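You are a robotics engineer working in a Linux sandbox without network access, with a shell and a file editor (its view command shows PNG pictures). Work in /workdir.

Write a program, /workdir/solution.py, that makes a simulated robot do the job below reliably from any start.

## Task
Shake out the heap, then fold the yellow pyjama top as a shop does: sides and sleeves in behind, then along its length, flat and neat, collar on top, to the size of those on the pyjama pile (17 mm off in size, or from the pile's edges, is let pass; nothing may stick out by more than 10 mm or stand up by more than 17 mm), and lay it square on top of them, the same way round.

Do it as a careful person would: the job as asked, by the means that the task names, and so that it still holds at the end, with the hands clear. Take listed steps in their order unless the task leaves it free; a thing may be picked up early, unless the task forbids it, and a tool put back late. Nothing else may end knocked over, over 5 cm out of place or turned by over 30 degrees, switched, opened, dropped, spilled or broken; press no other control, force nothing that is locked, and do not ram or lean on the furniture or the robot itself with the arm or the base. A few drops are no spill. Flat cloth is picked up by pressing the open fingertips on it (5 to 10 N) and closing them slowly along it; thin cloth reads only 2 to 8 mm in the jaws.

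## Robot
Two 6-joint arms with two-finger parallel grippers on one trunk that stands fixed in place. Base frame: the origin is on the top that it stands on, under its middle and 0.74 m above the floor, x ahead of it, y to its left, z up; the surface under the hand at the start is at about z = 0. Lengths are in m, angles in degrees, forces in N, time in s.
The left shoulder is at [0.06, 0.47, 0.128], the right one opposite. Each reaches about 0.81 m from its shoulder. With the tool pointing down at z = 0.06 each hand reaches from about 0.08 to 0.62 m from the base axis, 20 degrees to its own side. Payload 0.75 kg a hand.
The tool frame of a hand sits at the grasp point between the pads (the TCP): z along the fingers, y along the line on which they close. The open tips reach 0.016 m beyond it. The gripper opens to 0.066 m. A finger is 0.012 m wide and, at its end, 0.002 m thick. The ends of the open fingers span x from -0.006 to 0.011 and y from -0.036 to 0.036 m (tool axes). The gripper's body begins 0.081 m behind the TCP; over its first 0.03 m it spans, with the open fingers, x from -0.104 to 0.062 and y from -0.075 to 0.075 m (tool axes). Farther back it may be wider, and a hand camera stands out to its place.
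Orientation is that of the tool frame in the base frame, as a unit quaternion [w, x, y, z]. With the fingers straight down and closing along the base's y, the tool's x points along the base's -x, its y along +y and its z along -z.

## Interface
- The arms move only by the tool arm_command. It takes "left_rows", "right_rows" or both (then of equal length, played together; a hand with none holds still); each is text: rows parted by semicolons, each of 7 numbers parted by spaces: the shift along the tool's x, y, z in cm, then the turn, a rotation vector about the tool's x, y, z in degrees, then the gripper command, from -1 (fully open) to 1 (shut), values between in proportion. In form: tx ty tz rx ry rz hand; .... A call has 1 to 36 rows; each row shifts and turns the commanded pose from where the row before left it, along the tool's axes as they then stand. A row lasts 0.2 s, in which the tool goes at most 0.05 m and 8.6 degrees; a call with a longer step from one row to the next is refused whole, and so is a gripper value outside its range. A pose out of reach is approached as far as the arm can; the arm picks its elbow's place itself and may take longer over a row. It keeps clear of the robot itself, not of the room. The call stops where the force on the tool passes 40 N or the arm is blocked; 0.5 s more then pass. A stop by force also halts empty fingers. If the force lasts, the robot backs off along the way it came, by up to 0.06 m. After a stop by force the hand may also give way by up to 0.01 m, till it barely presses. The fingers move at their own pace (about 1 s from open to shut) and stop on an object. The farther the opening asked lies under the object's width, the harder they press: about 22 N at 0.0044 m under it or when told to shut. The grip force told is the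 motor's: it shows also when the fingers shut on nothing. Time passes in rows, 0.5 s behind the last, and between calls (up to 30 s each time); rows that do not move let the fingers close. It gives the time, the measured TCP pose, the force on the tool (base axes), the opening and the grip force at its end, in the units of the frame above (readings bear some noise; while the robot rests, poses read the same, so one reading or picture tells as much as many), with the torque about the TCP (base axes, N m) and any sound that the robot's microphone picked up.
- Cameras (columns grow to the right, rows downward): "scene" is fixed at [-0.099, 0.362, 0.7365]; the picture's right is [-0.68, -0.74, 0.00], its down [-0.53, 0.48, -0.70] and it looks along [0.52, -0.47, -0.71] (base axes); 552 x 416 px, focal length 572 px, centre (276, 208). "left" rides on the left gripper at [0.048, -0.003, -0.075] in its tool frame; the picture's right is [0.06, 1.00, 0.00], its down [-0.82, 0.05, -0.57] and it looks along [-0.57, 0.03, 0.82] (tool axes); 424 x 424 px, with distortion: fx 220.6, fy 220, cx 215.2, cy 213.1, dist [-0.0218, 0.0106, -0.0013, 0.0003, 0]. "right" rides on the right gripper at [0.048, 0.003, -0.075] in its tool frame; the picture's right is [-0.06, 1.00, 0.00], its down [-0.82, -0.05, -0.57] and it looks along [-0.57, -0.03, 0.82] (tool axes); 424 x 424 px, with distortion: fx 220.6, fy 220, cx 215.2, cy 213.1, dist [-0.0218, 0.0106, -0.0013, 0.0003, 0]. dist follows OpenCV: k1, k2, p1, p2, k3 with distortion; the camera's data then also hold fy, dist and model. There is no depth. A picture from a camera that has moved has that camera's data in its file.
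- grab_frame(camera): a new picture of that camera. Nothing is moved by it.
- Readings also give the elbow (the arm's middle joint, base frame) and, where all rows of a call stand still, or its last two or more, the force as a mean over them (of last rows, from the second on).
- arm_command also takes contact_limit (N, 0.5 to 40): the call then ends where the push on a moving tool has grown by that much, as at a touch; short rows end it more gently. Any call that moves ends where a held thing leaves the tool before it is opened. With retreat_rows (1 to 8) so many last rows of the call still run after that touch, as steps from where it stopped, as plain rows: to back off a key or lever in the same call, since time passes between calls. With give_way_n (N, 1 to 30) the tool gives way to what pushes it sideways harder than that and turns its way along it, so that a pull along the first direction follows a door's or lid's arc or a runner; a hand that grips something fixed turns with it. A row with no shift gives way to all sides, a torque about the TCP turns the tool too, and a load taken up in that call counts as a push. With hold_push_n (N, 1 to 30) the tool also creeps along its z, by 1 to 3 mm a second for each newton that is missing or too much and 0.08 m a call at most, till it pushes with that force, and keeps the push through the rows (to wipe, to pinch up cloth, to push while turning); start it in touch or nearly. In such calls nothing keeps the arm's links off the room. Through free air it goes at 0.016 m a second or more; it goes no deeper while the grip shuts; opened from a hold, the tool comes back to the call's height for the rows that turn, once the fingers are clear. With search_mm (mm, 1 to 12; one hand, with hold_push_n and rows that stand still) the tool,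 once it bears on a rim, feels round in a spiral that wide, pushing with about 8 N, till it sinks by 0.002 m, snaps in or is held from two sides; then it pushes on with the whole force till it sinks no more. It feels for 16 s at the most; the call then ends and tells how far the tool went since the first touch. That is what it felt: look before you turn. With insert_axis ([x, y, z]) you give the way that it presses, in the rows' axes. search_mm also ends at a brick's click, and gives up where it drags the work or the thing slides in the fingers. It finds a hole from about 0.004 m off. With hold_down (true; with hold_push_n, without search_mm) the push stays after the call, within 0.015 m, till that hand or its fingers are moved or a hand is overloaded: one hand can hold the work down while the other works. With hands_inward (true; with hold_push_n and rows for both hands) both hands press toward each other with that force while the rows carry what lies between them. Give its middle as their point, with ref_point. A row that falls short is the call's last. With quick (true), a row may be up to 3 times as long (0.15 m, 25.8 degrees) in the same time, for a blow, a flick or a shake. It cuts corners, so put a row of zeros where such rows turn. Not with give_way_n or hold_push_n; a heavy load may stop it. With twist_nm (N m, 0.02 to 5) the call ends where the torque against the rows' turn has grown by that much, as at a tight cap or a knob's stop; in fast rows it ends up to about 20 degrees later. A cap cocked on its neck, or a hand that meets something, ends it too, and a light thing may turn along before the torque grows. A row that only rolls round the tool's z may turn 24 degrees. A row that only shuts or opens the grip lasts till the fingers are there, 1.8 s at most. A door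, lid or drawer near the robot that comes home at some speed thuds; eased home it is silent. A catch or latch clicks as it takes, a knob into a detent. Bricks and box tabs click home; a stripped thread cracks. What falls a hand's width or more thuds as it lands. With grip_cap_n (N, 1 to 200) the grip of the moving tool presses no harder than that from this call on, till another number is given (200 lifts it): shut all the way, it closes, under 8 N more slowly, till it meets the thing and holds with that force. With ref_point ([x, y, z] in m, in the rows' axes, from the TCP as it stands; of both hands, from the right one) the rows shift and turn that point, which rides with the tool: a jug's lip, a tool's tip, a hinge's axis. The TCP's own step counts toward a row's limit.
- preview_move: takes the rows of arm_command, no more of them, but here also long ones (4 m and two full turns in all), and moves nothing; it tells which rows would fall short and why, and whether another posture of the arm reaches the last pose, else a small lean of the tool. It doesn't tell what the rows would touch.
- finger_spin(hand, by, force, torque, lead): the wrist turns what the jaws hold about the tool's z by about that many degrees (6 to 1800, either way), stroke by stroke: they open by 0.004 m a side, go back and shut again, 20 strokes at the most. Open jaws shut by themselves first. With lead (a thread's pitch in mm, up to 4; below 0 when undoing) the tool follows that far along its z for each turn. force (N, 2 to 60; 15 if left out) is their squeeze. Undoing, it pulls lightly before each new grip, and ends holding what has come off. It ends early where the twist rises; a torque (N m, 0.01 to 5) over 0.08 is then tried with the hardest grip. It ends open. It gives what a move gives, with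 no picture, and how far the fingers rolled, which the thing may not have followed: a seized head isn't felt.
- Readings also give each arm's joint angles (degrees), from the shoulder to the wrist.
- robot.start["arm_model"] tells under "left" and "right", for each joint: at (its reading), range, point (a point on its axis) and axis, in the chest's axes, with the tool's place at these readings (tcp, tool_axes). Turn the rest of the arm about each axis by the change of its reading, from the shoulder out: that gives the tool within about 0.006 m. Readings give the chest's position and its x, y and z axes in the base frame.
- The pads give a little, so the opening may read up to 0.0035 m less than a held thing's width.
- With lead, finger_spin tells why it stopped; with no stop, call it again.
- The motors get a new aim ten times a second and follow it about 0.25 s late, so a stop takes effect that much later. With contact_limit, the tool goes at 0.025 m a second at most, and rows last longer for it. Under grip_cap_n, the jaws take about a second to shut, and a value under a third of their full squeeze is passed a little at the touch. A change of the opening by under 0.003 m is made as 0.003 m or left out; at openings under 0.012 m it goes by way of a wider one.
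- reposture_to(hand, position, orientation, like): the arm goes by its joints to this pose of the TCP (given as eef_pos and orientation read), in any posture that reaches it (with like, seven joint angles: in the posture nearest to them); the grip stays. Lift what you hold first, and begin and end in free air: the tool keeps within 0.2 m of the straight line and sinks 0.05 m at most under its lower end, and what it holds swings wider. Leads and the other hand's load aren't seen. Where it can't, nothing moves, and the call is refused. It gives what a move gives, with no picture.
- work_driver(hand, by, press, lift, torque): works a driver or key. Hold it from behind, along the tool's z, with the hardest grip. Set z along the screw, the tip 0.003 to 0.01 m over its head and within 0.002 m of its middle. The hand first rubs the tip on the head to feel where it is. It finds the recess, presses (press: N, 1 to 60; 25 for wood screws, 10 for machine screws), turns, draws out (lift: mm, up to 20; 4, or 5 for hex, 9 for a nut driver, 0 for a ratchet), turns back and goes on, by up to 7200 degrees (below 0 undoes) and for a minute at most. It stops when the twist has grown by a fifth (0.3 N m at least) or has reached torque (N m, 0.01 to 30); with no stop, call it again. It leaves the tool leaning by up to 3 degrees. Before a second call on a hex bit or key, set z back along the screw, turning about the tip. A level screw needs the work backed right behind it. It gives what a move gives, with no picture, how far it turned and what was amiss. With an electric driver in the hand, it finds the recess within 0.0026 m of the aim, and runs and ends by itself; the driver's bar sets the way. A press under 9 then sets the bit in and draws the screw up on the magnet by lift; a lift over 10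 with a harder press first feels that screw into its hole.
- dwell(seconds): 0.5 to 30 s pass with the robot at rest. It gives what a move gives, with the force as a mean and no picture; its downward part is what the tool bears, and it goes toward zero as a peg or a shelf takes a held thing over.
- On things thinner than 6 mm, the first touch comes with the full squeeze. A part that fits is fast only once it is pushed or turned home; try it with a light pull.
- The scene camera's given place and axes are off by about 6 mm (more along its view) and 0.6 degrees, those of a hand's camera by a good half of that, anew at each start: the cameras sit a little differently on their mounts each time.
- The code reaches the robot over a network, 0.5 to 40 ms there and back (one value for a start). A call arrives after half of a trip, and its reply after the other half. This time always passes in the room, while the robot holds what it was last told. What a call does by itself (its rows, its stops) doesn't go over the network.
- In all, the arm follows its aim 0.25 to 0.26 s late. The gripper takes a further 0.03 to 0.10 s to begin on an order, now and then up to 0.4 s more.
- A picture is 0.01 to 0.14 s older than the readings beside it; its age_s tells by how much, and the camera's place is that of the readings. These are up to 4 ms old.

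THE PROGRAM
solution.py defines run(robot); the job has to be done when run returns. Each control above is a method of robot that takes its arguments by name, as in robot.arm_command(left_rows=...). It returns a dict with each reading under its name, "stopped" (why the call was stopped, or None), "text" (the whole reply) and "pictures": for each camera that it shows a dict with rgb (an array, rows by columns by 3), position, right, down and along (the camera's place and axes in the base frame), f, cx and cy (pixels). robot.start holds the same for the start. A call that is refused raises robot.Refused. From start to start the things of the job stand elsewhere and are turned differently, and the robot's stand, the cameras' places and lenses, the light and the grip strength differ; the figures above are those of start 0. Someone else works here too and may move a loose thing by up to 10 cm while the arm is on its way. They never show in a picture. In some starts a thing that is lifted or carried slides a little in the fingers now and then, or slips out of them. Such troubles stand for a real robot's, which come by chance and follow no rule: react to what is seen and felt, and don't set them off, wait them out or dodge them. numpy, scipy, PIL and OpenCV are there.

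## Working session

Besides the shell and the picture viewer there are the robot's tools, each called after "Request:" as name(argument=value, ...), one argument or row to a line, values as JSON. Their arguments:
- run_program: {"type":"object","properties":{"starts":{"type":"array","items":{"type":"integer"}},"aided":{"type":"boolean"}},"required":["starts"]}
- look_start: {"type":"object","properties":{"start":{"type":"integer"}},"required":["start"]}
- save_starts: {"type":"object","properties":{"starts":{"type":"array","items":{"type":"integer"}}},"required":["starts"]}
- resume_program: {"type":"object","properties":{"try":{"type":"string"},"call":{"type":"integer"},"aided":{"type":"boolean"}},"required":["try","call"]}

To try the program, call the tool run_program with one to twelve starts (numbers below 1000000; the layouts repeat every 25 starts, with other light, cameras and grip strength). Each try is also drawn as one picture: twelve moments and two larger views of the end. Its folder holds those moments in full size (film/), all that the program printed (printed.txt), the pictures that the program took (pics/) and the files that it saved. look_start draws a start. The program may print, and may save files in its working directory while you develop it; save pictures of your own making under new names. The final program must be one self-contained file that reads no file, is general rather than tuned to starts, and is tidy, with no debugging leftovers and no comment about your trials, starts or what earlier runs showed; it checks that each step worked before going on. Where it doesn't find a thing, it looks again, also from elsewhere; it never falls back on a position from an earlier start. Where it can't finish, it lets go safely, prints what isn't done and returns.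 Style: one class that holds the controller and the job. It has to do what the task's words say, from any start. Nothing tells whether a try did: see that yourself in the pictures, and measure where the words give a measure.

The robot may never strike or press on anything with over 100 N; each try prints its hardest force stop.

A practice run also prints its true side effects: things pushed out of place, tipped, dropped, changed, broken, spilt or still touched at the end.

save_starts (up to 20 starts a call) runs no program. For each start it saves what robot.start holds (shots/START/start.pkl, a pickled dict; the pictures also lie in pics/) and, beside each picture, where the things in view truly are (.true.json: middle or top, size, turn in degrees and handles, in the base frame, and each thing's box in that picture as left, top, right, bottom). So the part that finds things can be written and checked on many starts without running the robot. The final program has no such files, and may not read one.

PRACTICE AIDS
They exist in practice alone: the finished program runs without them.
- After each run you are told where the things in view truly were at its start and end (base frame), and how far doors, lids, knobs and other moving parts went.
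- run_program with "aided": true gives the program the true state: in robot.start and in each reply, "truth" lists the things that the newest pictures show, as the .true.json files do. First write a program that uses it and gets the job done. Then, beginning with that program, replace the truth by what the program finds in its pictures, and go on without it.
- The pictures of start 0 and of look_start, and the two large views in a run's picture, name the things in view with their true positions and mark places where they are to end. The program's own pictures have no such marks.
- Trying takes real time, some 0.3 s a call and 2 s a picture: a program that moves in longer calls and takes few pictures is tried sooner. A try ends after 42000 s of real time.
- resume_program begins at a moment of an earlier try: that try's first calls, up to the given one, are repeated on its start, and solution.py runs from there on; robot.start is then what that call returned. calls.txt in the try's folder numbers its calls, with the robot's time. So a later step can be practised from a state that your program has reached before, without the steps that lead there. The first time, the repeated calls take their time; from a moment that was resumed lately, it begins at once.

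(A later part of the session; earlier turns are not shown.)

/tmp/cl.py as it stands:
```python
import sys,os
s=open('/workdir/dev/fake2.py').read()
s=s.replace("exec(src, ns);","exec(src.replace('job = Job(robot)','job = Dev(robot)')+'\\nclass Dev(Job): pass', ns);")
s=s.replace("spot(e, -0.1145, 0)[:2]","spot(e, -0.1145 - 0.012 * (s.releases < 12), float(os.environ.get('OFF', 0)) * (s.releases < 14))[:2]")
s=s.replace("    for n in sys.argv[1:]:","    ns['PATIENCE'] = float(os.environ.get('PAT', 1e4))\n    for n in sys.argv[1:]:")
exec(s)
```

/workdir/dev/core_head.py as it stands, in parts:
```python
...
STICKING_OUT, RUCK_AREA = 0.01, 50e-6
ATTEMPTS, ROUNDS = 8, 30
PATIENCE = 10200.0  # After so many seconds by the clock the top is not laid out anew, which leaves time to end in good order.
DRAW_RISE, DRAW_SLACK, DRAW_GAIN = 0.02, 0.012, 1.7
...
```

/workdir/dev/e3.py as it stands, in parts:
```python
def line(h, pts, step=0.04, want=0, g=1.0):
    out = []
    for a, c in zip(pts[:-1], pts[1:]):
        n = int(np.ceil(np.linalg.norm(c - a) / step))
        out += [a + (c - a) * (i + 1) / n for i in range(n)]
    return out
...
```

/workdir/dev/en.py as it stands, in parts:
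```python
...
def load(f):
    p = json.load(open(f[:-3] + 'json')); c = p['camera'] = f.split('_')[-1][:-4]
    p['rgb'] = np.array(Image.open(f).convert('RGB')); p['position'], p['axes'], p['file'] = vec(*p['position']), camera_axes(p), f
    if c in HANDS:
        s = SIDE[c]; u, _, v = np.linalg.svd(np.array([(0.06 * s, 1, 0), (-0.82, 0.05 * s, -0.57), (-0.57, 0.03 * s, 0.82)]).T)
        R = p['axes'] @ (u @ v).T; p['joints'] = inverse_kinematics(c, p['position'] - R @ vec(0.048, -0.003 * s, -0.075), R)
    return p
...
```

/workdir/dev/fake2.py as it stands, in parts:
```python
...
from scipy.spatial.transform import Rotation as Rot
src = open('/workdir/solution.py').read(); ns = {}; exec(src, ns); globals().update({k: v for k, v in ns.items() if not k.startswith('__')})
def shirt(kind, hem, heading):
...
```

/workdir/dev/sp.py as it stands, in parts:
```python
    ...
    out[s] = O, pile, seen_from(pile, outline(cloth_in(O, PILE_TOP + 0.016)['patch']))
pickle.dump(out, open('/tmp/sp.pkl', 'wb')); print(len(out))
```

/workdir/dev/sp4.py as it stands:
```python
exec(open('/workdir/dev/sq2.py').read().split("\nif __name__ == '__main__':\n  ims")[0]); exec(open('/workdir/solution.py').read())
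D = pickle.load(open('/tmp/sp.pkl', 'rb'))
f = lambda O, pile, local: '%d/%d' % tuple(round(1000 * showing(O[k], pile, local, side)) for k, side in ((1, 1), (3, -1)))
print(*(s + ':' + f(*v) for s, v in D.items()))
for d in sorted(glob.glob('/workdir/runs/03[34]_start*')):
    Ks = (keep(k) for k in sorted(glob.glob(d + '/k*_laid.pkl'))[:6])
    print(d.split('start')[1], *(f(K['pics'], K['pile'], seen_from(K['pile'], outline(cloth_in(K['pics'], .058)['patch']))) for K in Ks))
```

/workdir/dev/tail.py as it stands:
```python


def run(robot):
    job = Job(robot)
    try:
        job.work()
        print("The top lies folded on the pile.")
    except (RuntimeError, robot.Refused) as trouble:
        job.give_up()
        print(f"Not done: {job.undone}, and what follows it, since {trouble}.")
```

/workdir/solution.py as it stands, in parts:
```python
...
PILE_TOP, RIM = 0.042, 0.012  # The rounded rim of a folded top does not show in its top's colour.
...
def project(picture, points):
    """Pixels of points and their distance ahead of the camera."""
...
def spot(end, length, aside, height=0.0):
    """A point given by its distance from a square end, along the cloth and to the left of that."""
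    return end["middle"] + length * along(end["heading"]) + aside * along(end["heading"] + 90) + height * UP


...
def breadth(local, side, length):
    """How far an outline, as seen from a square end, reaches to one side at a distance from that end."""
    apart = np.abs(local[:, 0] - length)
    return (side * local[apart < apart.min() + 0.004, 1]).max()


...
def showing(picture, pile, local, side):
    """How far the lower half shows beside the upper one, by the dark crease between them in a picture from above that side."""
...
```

View /workdir/pics/f411.png

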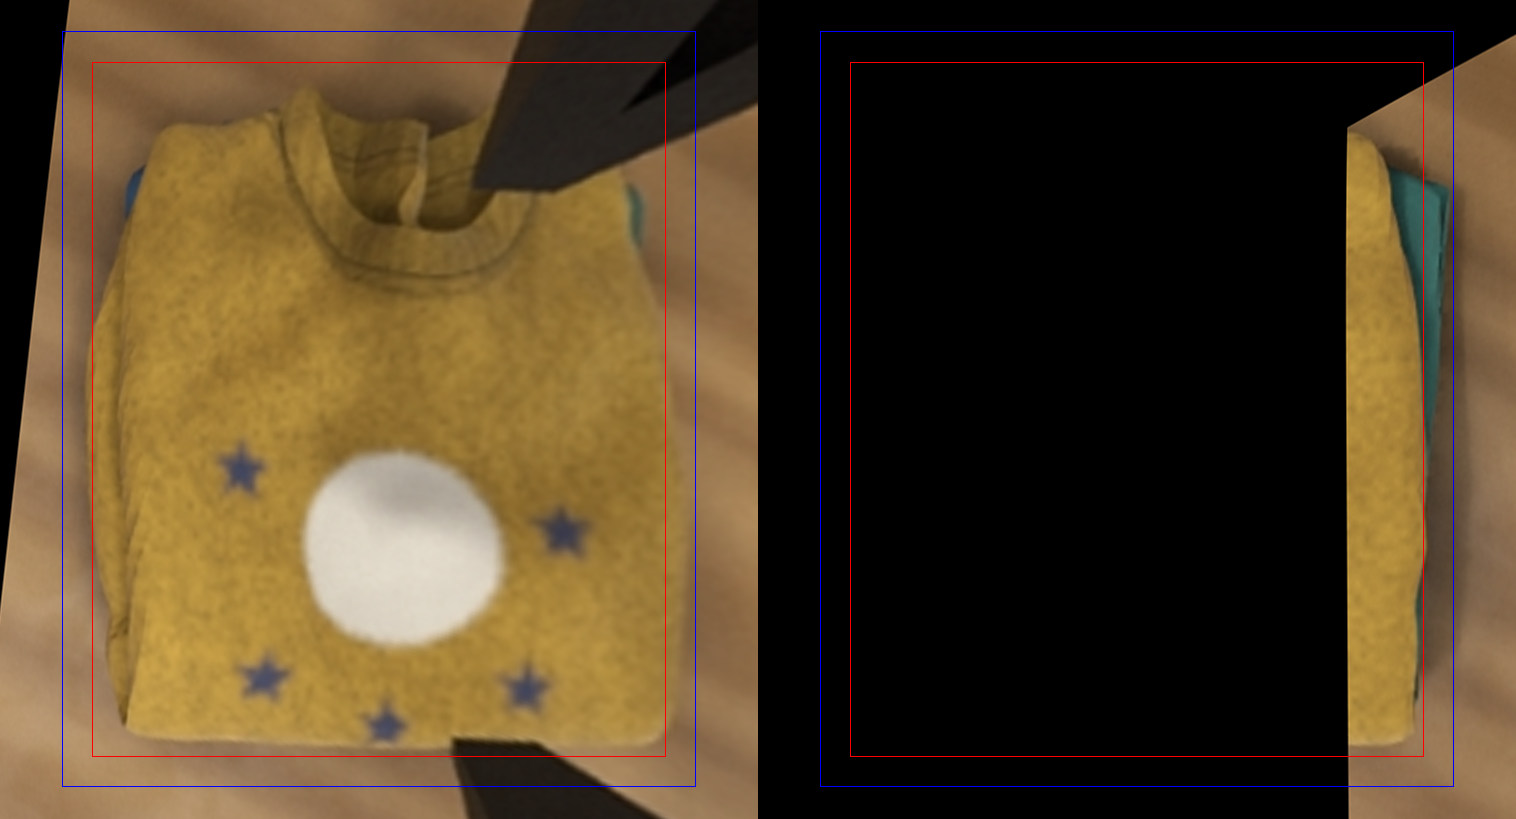

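```bash
cd /workdir/dev; sed -i 's/^PATIENCE = 10200.0/PATIENCE = 33000.0/' core_head.py; ./mk tail.py; cd ..; diff solution.py dev/old/solution_037.py; python3 -m py_compile solution.py && echo compiles; grep -nE "open\(|pickle|truth|imwrite|np\.save|np\.load" solution.py; python3 -m pyflakes solution.py 2>&1 | head; echo; stat -c '%y %n' dev/old/solution_037.py runs/037_start401/printed.txt runs/037_start424/printed.txt runs/036_start371/printed.txt; ls -la --time-style=full-iso runs/037_start401/pics | sed -n '4,5p;$p'; (time PAT=33000 timeout 500 python3 /tmp/cl.py 1) 2>&1 | tail -12
```

```text
63c63
< PATIENCE = 33000.0  # After so many seconds by the clock the top is not laid out anew, which leaves time to end in good order.
---
> PATIENCE = 10200.0  # After so many seconds by the clock the top is not laid out anew, which leaves time to end in good order.
compiles
1253:    def shake_open(self, patch, heading):
python3.13: No module named pyflakes

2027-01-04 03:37:03.246709107 +0000 dev/old/solution_037.py
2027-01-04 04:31:37.601528093 +0000 runs/037_start401/printed.txt
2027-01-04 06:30:55.615171193 +0000 runs/037_start424/printed.txt
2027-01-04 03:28:48.429369115 +0000 runs/036_start371/printed.txt
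-rw-r--r-- 1 agent agent    273 1970-01-01 00:00:00.000000000 +0000 000_left.json
-rw-r--r-- 1 agent agent 211238 1970-01-01 00:00:00.000000000 +0000 000_left.png
-rw-r--r-- 1 agent agent 219501 1970-01-01 00:00:00.000000000 +0000 538_right.png
Against the pile, the top's length is -5 mm and its width -2 mm.
Against the pile, the top's length is -4 mm and its width -2 mm.
The top lies folded on the pile.
sim time 602 releases 12

real	0m12.859s
user	0m12.330s
sys	0m0.726s
```

```bash
cd /workdir; cat > /tmp/z419.py <<'E'
import pickle, sys
exec(open('/workdir/solution.py').read())
D = pickle.load(open('/tmp/sp.pkl','rb'))
c=0.00025; ims=[]
for s,k,side in (('411',1,1),('419',1,1),('421',1,1),('421',3,-1)):
    O,pile,local = D[s]
    L,A = np.mgrid[0.125:-0.125:-c, 0.115:0.035:-c]
    pts = spot(pile, L[...,None], side*A[...,None], PILE_TOP+0.012)
    im = cv2.remap(O[k]['rgb'], project(O[k], pts)[0], None, cv2.INTER_CUBIC)
    im = np.clip(im.astype('f4')*1.25,0,255).astype('u1')
    for l in np.arange(-0.1,0.08,0.015):
        b=breadth(local,side,l); y=int((0.125-l)/c)
        cv2.line(im,(int((0.115-b-0.001)/c),y),(int((0.115-b+0.009)/c),y),(255,0,0),1)
    cv2.putText(im,f"{s} {'left' if side>0 else 'right'}",(4,18),0,0.6,(255,255,255),1); ims.append(im)
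cv2.imwrite('/workdir/pics/f419.png', np.hstack(ims)[...,::-1])
E
python3 /tmp/z419.py; stat -c '%y %n' runs/037_*/printed.txt
```

```text
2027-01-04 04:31:37.601528093 +0000 runs/037_start401/printed.txt
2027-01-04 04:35:09.283352322 +0000 runs/037_start403/printed.txt
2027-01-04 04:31:48.305528544 +0000 runs/037_start405/printed.txt
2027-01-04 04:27:06.729516668 +0000 runs/037_start407/printed.txt
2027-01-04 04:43:59.313559377 +0000 runs/037_start409/printed.txt
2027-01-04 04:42:04.681920758 +0000 runs/037_start411/printed.txt
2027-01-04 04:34:14.903293337 +0000 runs/037_start415/printed.txt
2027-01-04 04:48:01.097569575 +0000 runs/037_start417/printed.txt
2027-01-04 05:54:30.677852705 +0000 runs/037_start419/printed.txt
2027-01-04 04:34:39.981535785 +0000 runs/037_start421/printed.txt
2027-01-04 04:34:58.765536578 +0000 runs/037_start423/printed.txt
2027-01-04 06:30:55.615171193 +0000 runs/037_start424/printed.txt
```

View /workdir/pics/f419.png

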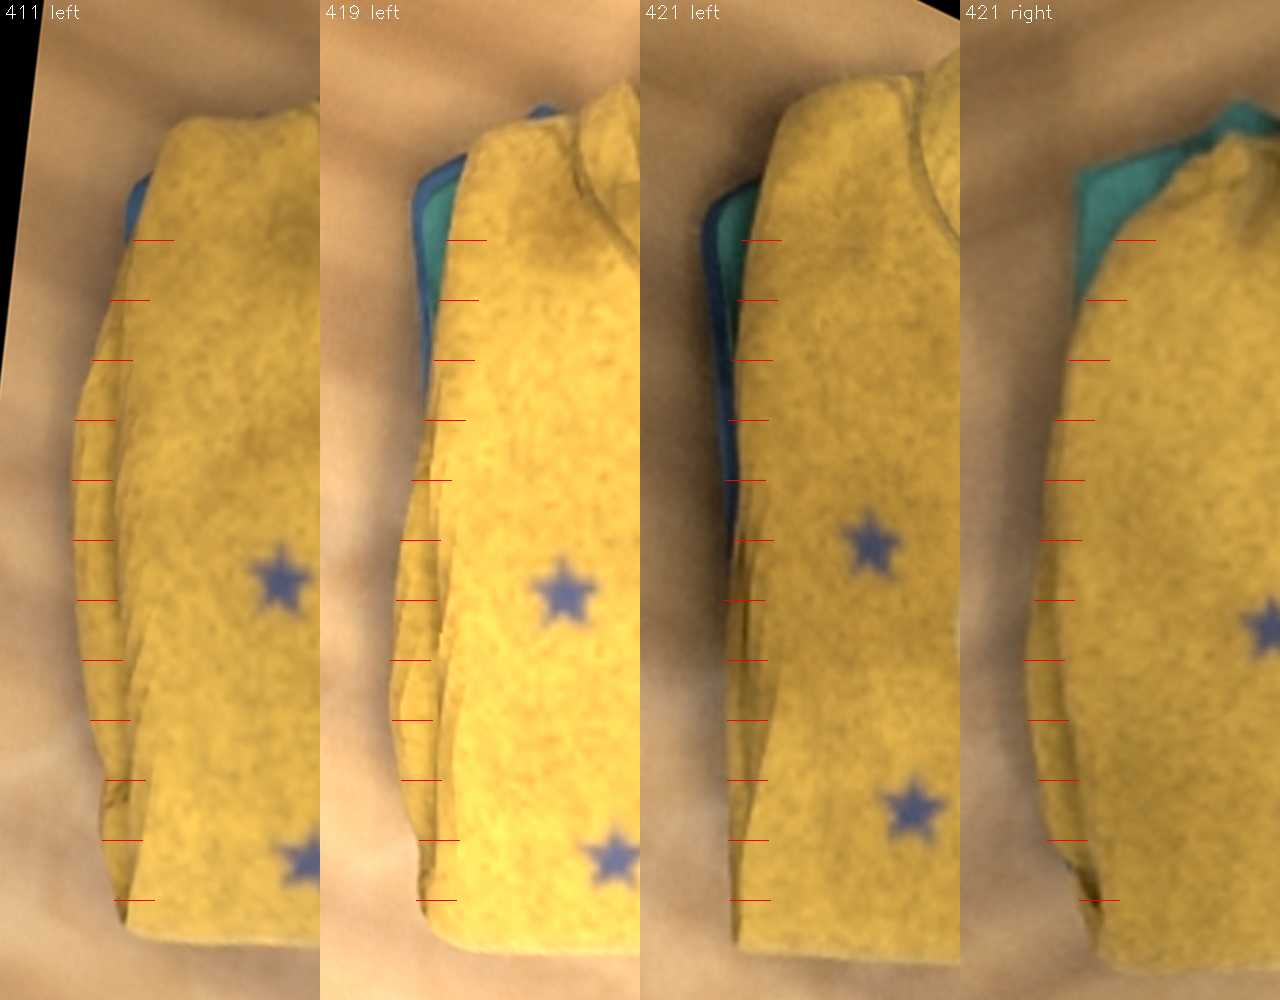

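```bash
cd /workdir; grep -n "STICKING_OUT" solution.py; sed -n 625,712p solution.py; grep -n "def persist" -A22 solution.py
```

```text
61:STICKING_OUT, RUCK_AREA = 0.01, 50e-6
695:    if max(laid["showing"].values()) > STICKING_OUT:
        tips[hand] = local[np.argmax(local[:, 0] - 10 * (aside - 0.058) ** 2 - (aside < 0.045))]
    return tips


def pile_in(pictures):
    """The pile's top: its middle, the heading of its collar, its size and its outline; None if it does not show."""
    layers = plan(pictures, PILE_TOP - 0.002)[0]
    patch = largest_patch(layers[..., 1] > 0.5)
    moon = patch & (layers[..., 2] > 0.5)
    end = square_end(patch, 0.18, 0.17, heading_of(centre_of(patch) - centre_of(moon))) if moon.any() else None
    return end and dict(end, middle=spot(end, end["length"] / 2, 0), length=end["length"] + RIM, width=end["width"] + RIM,
                        outline=outline(patch))


def overhangs(pile, local):
    """How far an outline, as seen from the pile, reaches beyond its edges: [[collar, fold], [left, right]]."""
    return np.stack([local.max(0), -local.min(0)], 1) - vec(pile["length"], pile["width"])[:, None] / 2


def shades(picture, pile, lengths, asides):
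    """The logarithm of the brightness, and whether it is yellow cloth, on a grid over the top that lies on the pile."""
    pixels = project(picture, spot(pile, lengths[..., None], asides[..., None], PILE_TOP + 0.016))[0]
    red, yellow = (cv2.remap(picture[name], pixels, None, cv2.INTER_LINEAR)[..., 0] for name in ("rgb", "layers"))
    return np.log(red + 8.0), (yellow > 128).astype(np.uint8)


def showing(picture, pile, local, side):
    """How far the lower half shows beside the upper one, by the dark crease between them in a picture from above that side."""
    lengths, depths = np.arange(-0.1, 0.05, 0.001), np.arange(-4, 30) / 1000
    edge = gaussian_filter([breadth(local, side, length) for length in lengths], 4)
    shade, yellow = shades(picture, pile, lengths[:, None], side * (edge[:, None] - depths))
    plain = cv2.erode(yellow | (depths < 0.008), np.ones((21, 9), np.uint8)) * (depths > 0.003)
    crease = plain * cv2.morphologyEx(gaussian_filter(shade, (4, 0.8)), cv2.MORPH_BLACKHAT, np.ones((1, 9), np.uint8))
    return np.percentile(depths[crease.argmax(1)] * (crease.max(1) > 0.1), 88)


def rucks(picture, pile, local):
    """The area of the dark creases that a picture shows in the shoulders, beside the collar."""
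    lengths, asides = np.mgrid[0.025:0.1:0.001, -0.1:0.1:0.001]
    shade, yellow = shades(picture, pile, lengths, asides + cross_section(local, 0.03)[0])
    plain = cv2.erode(cv2.morphologyEx(yellow, cv2.MORPH_CLOSE, square(9)), square(11))
    crease = plain * cv2.morphologyEx(gaussian_filter(shade, 1), cv2.MORPH_BLACKHAT, square(11))
    return 1e-6 * np.sum((crease > 0.25) & (np.abs(lengths - 0.0625) < 0.0225) & (np.abs(np.abs(asides) - 0.0615) < 0.0135))


def way_aside(laid):
    """How far to the left the upper half should go: halfway to the pile's middle, and over what shows of the lower half."""
    left, right = laid["beyond"][1]
    return (right - left) / 4 + (laid["showing"]["left"] - laid["showing"]["right"]) / 2


def mendable(laid):
    """Whether the sides of the top lie nearly right on the pile, as its lower half cannot be drawn aside."""
    left, right = laid["beyond"][1]
    return all(LEAST - 0.005 < beyond < MOST + 0.005 for beyond in (left, right, left + right))


def fault_of(pile, laid):
    """What is amiss with the top on the pile, if anything."""
    local, beyond = laid["local"], laid["beyond"]
    if beyond.sum(1).min() < LEAST or beyond.sum(1).max() > MOST:
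        return "the top has not come to the pile's size"
    if beyond.min() < LEAST or beyond.max() > MOST:
        return "the top has not come to lie square on the pile"
    edges = [[breadth(local[:, ::-1], -1, aside) - pile["length"] / 2 for aside in np.linspace(-0.07, 0.07, 15)]]
    edges += [[breadth(local, side, length) - pile["width"] / 2 for length in np.linspace(-0.09, 0.06, 15)] for side in (1, -1)]
    if np.min(edges) < -0.03 or np.max(np.max(edges, 1) - np.median(edges, 1)) > 0.011:
        return "an edge of the top is not straight"
    if laid["rucked"]:
        return "the collar does not lie straight"
    if max(laid["showing"].values()) > STICKING_OUT:
        return "the lower half sticks out"
    return None


def hand_for(end, side):
    """The hand that is nearer to a side of cloth which lies along the table."""
    return "left" if side * along(end["heading"] + 90)[1] > 0 else "right"


def ready_to_fold(top):
    return (not top["face_up"] and not top["curled"] and top["fit"] > 0.93 and top["length"] > FLAT_LENGTH
            and abs(top["heading"]) > 171 and top["middle"][0] < 0.58)


def straight(end, width, short):
    """Whether folded cloth has even sides about a width apart, up to `short` of its far end."""
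    sides = np.array([[breadth(end["local"], side, length) for length in np.arange(0.02, end["length"] - short, 0.01)] for side in (1, -1)])
1106:    def persist(self, look, act):
1107-        """Looks, and acts on what is seen; after a miss or a slip lets go and does both again."""
1108-        for last in (False, False, True):
1109-            seen = look()
1110-            try:
1111-                act(seen)
1112-                return seen
1113-            except RuntimeError as trouble:
1114-                if last:
1115-                    raise
1116-                print(f"While {self.undone}, {trouble}.")
1117-                self.put_down()
1118-
1119-    def pair(self, centre, span, axes, facing=0.0, **more):
1120-        """A leg that takes the shut hands to either side of a point, turned together to face a heading."""
1121-        return {**more, **{hand: (vec(*centre) + SIDE[hand] * span / 2 * along(facing + 90), turn(UP, facing) @ axes[hand], 0.0)
1122-                           for hand in HANDS}}
1123-
1124-    def take_end(self, end, left_side, half, goal, facing_there=0.0):
1125-        """Pinches a square end with both hands, the left one on the given side of it, so that they can take it to a goal.
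1126-
1127-        Returns the hands' axes as for facing straight ahead, the heading they face, and how deep they hold.
1128-        """
```

```bash
cd /workdir; timeout 400 python3 dev/sp4.py 2>&1 | tail -30; cat dev/sp.py | head -30; tail -60 runs/037_start411/calls.txt | tr '\n' ';' | cut -c1-2000
```

```text
401:0/0 403:0/0 405:0/0 407:0/0 409:0/0 411:9/0 415:0/0 417:0/0 419:10/0 421:4/7 423:0/0 424:0/0
202 0/0 0/0
204 6/8 5/9
205 0/8 0/9 0/9 0/10 0/10 0/10
208 0/12 0/10
209 0/8 0/9 0/9 0/9 0/9 0/9
211 6/0 6/6 6/7 6/6
213 5/0 4/0
215 9/5 0/7
217
218 7/9 0/14
221 7/0 0/0
222 15/7 11/0
225 0/0 5/0 0/0 0/0
226 18/0 0/5 0/6 0/7 0/11 0/11
228 11/0 10/0 8/0 9/0 7/0 6/0
231 11/0 4/0 0/0 0/0 0/0 0/0
232 7/11 7/9 6/9 0/9
234 0/0 4/0 4/0 0/0
235 9/24 0/0 0/0 0/0 0/0 0/0
237 0/17 0/18 0/18 0/17
239 25/0 22/0 21/0 20/0
242 0/23 0/15 0/15 0/14
244 8/9 7/9 6/9 0/10
249 11/0 13/0 12/0 11/0
"""collect the overhead views of accepted end states"""
exec(open('/workdir/dev/en2.py').read().split("\nif __name__ == '__main__':\n")[0])
out = {}
for d in sorted(glob.glob('/workdir/runs/037_start*')):
    s = d.split('start')[1]
    if os.path.exists(d + '/log.txt'):
        T = open(d + '/log.txt').read()
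        if 'GOOD' not in T: continue
        k = int([l for l in T.split('GOOD')[0].split('\n') if 'KEEP' in l and ' laid ' in l][-1].split('KEEP ')[1].split()[0])
        K = pickle.load(open(f'{d}/k{k:03d}_laid.pkl', 'rb')); O, pile = K['pics'], K['pile']
        for p in O: p['layers'] = colour_layers(p)
    else:
        O = placed(d, files(d)[-8:-4]); c = cloth_in(O, PILE_TOP + 0.01); e = square_end(c['patch'], .189, .15, heading_of(centre_of(c['patch']) - centre_of(c['white'])))
        pile = dict(middle=spot(e, e['length'] / 2, 0), heading=e['heading'], length=.229, width=.189)
        corners = vec(-1, 1, 1, 1, 1, -1, -1, -1).reshape(4, 2) * (pile["length"] / 2, pile["width"] / 2); cells = seen_from(pile, plan_points(0.0)) / np.abs(corners[0])
        for p, a, b in zip(O, corners, np.roll(corners, 1, axis=0)): p["trust"] = 1 + 30 * (cells @ np.sign((a + b).round(6)) >= np.abs(cells).max(2)).astype(np.uint8)
    out[s] = O, pile, seen_from(pile, outline(cloth_in(O, PILE_TOP + 0.016)['patch']))
pickle.dump(out, open('/tmp/sp.pkl', 'wb')); print(len(out))
518 664.7 s arm_command;519 668.1 s arm_command;520 669.8 s arm_command;521 672.1 s arm_command;522 675.2 s arm_command;523 676.0 s reposture_to;524 679.6 s arm_command;525 680.4 s reposture_to;526 683.3 s arm_command;527 684.3 s arm_command;528 685.0 s reposture_to;529 688.0 s arm_command;530 689.6 s arm_command;531 692.6 s arm_command;532 693.6 s arm_command;533 694.3 s reposture_to;534 697.3 s arm_command;535 698.5 s arm_command;536 699.2 s reposture_to;537 702.1 s arm_command;538 703.4 s arm_command;539 704.1 s reposture_to;540 707.1 s arm_command;541 708.3 s arm_command;542 709.0 s reposture_to;543 712.1 s arm_command;544 713.4 s arm_command;545 714.1 s reposture_to;546 717.0 s arm_command;547 720.4 s arm_command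;548 723.1 s arm_command;549 724.1 s dwell;550 724.1 s grab_frame;551 726.9 s arm_command;552 727.9 s dwell;553 727.9 s grab_frame;554 734.9 s arm_command;555 735.9 s dwell;556 735.9 s grab_frame;557 742.8 s arm_command;558 743.9 s dwell;559 743.9 s grab_frame;560 747.2 s arm_command;561 750.6 s arm_command;562 752.2 s arm_command;563 758.6 s arm_command;564 760.0 s arm_command;565 763.1 s arm_command;566 764.1 s dwell;567 764.1 s grab_frame;568 765.6 s arm_command;569 766.6 s dwell;570 766.6 s grab_frame;571 768.6 s arm_command;572 769.6 s dwell;573 769.6 s grab_frame;574 770.9 s arm_command;575 771.9 s dwell;576 771.9 s grab_frame;577 774.0 s arm_command;
```

```bash
cd /workdir/dev; python3 - <<'E'
s=open('core_head.py').read()
old="STICKING_OUT, RUCK_AREA = 0.01, 50e-6\n"
new="STICKING_OUT = 0.008  # How far the lower half may show, up to the crease that lies a little outside the upper half's edge.\nRUCK_AREA = 50e-6\n"
assert s.count(old)==1
open('core_head.py','w').write(s.replace(old,new))
E
./mk tail.py; cd ..; diff solution.py dev/old/solution_037.py; python3 -m py_compile solution.py && echo compiles; rm -rf __pycache__
python3 - <<'E'
import pickle
exec(open('/workdir/solution.py').read())
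D = pickle.load(open('/tmp/sp.pkl','rb'))
for s,(O,pile,local) in D.items():
    v=[showing(O[k],pile,local,side) for k,side in ((1,1),(3,-1))]
    print(s, 'reworked' if max(v)>STICKING_OUT else 'accepted', end='; ')
print()
E
PAT=33000 timeout 500 python3 /tmp/cl.py 1 5 11 19 2>&1 | tail -20; ls /workdir
```

```text
61,62c61
< STICKING_OUT = 0.008  # How far the lower half may show, up to the crease that lies a little outside the upper half's edge.
< RUCK_AREA = 50e-6
---
> STICKING_OUT, RUCK_AREA = 0.01, 50e-6
64c63
< PATIENCE = 33000.0  # After so many seconds by the clock the top is not laid out anew, which leaves time to end in good order.
---
> PATIENCE = 10200.0  # After so many seconds by the clock the top is not laid out anew, which leaves time to end in good order.
compiles
401 accepted; 403 accepted; 405 accepted; 407 accepted; 409 accepted; 411 reworked; 415 accepted; 417 accepted; 419 reworked; 421 accepted; 423 accepted; 424 accepted; 
Against the pile, the top's length is -5 mm and its width -2 mm.
Against the pile, the top's length is -4 mm and its width -2 mm.
The top lies folded on the pile.
sim time 602 releases 12
Against the pile, the top's length is -5 mm and its width -2 mm.
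Against the pile, the top's length is -4 mm and its width -2 mm.
The top lies folded on the pile.
sim time 611 releases 12
Against the pile, the top's length is -4 mm and its width -2 mm.
Against the pile, the top's length is -5 mm and its width -2 mm.
The top lies folded on the pile.
sim time 638 releases 12
Against the pile, the top's length is -4 mm and its width -2 mm.
Against the pile, the top's length is -4 mm and its width -2 mm.
The top lies folded on the pile.
sim time 596 releases 12
dev
pics
runs
shots
solution.py
start0
```

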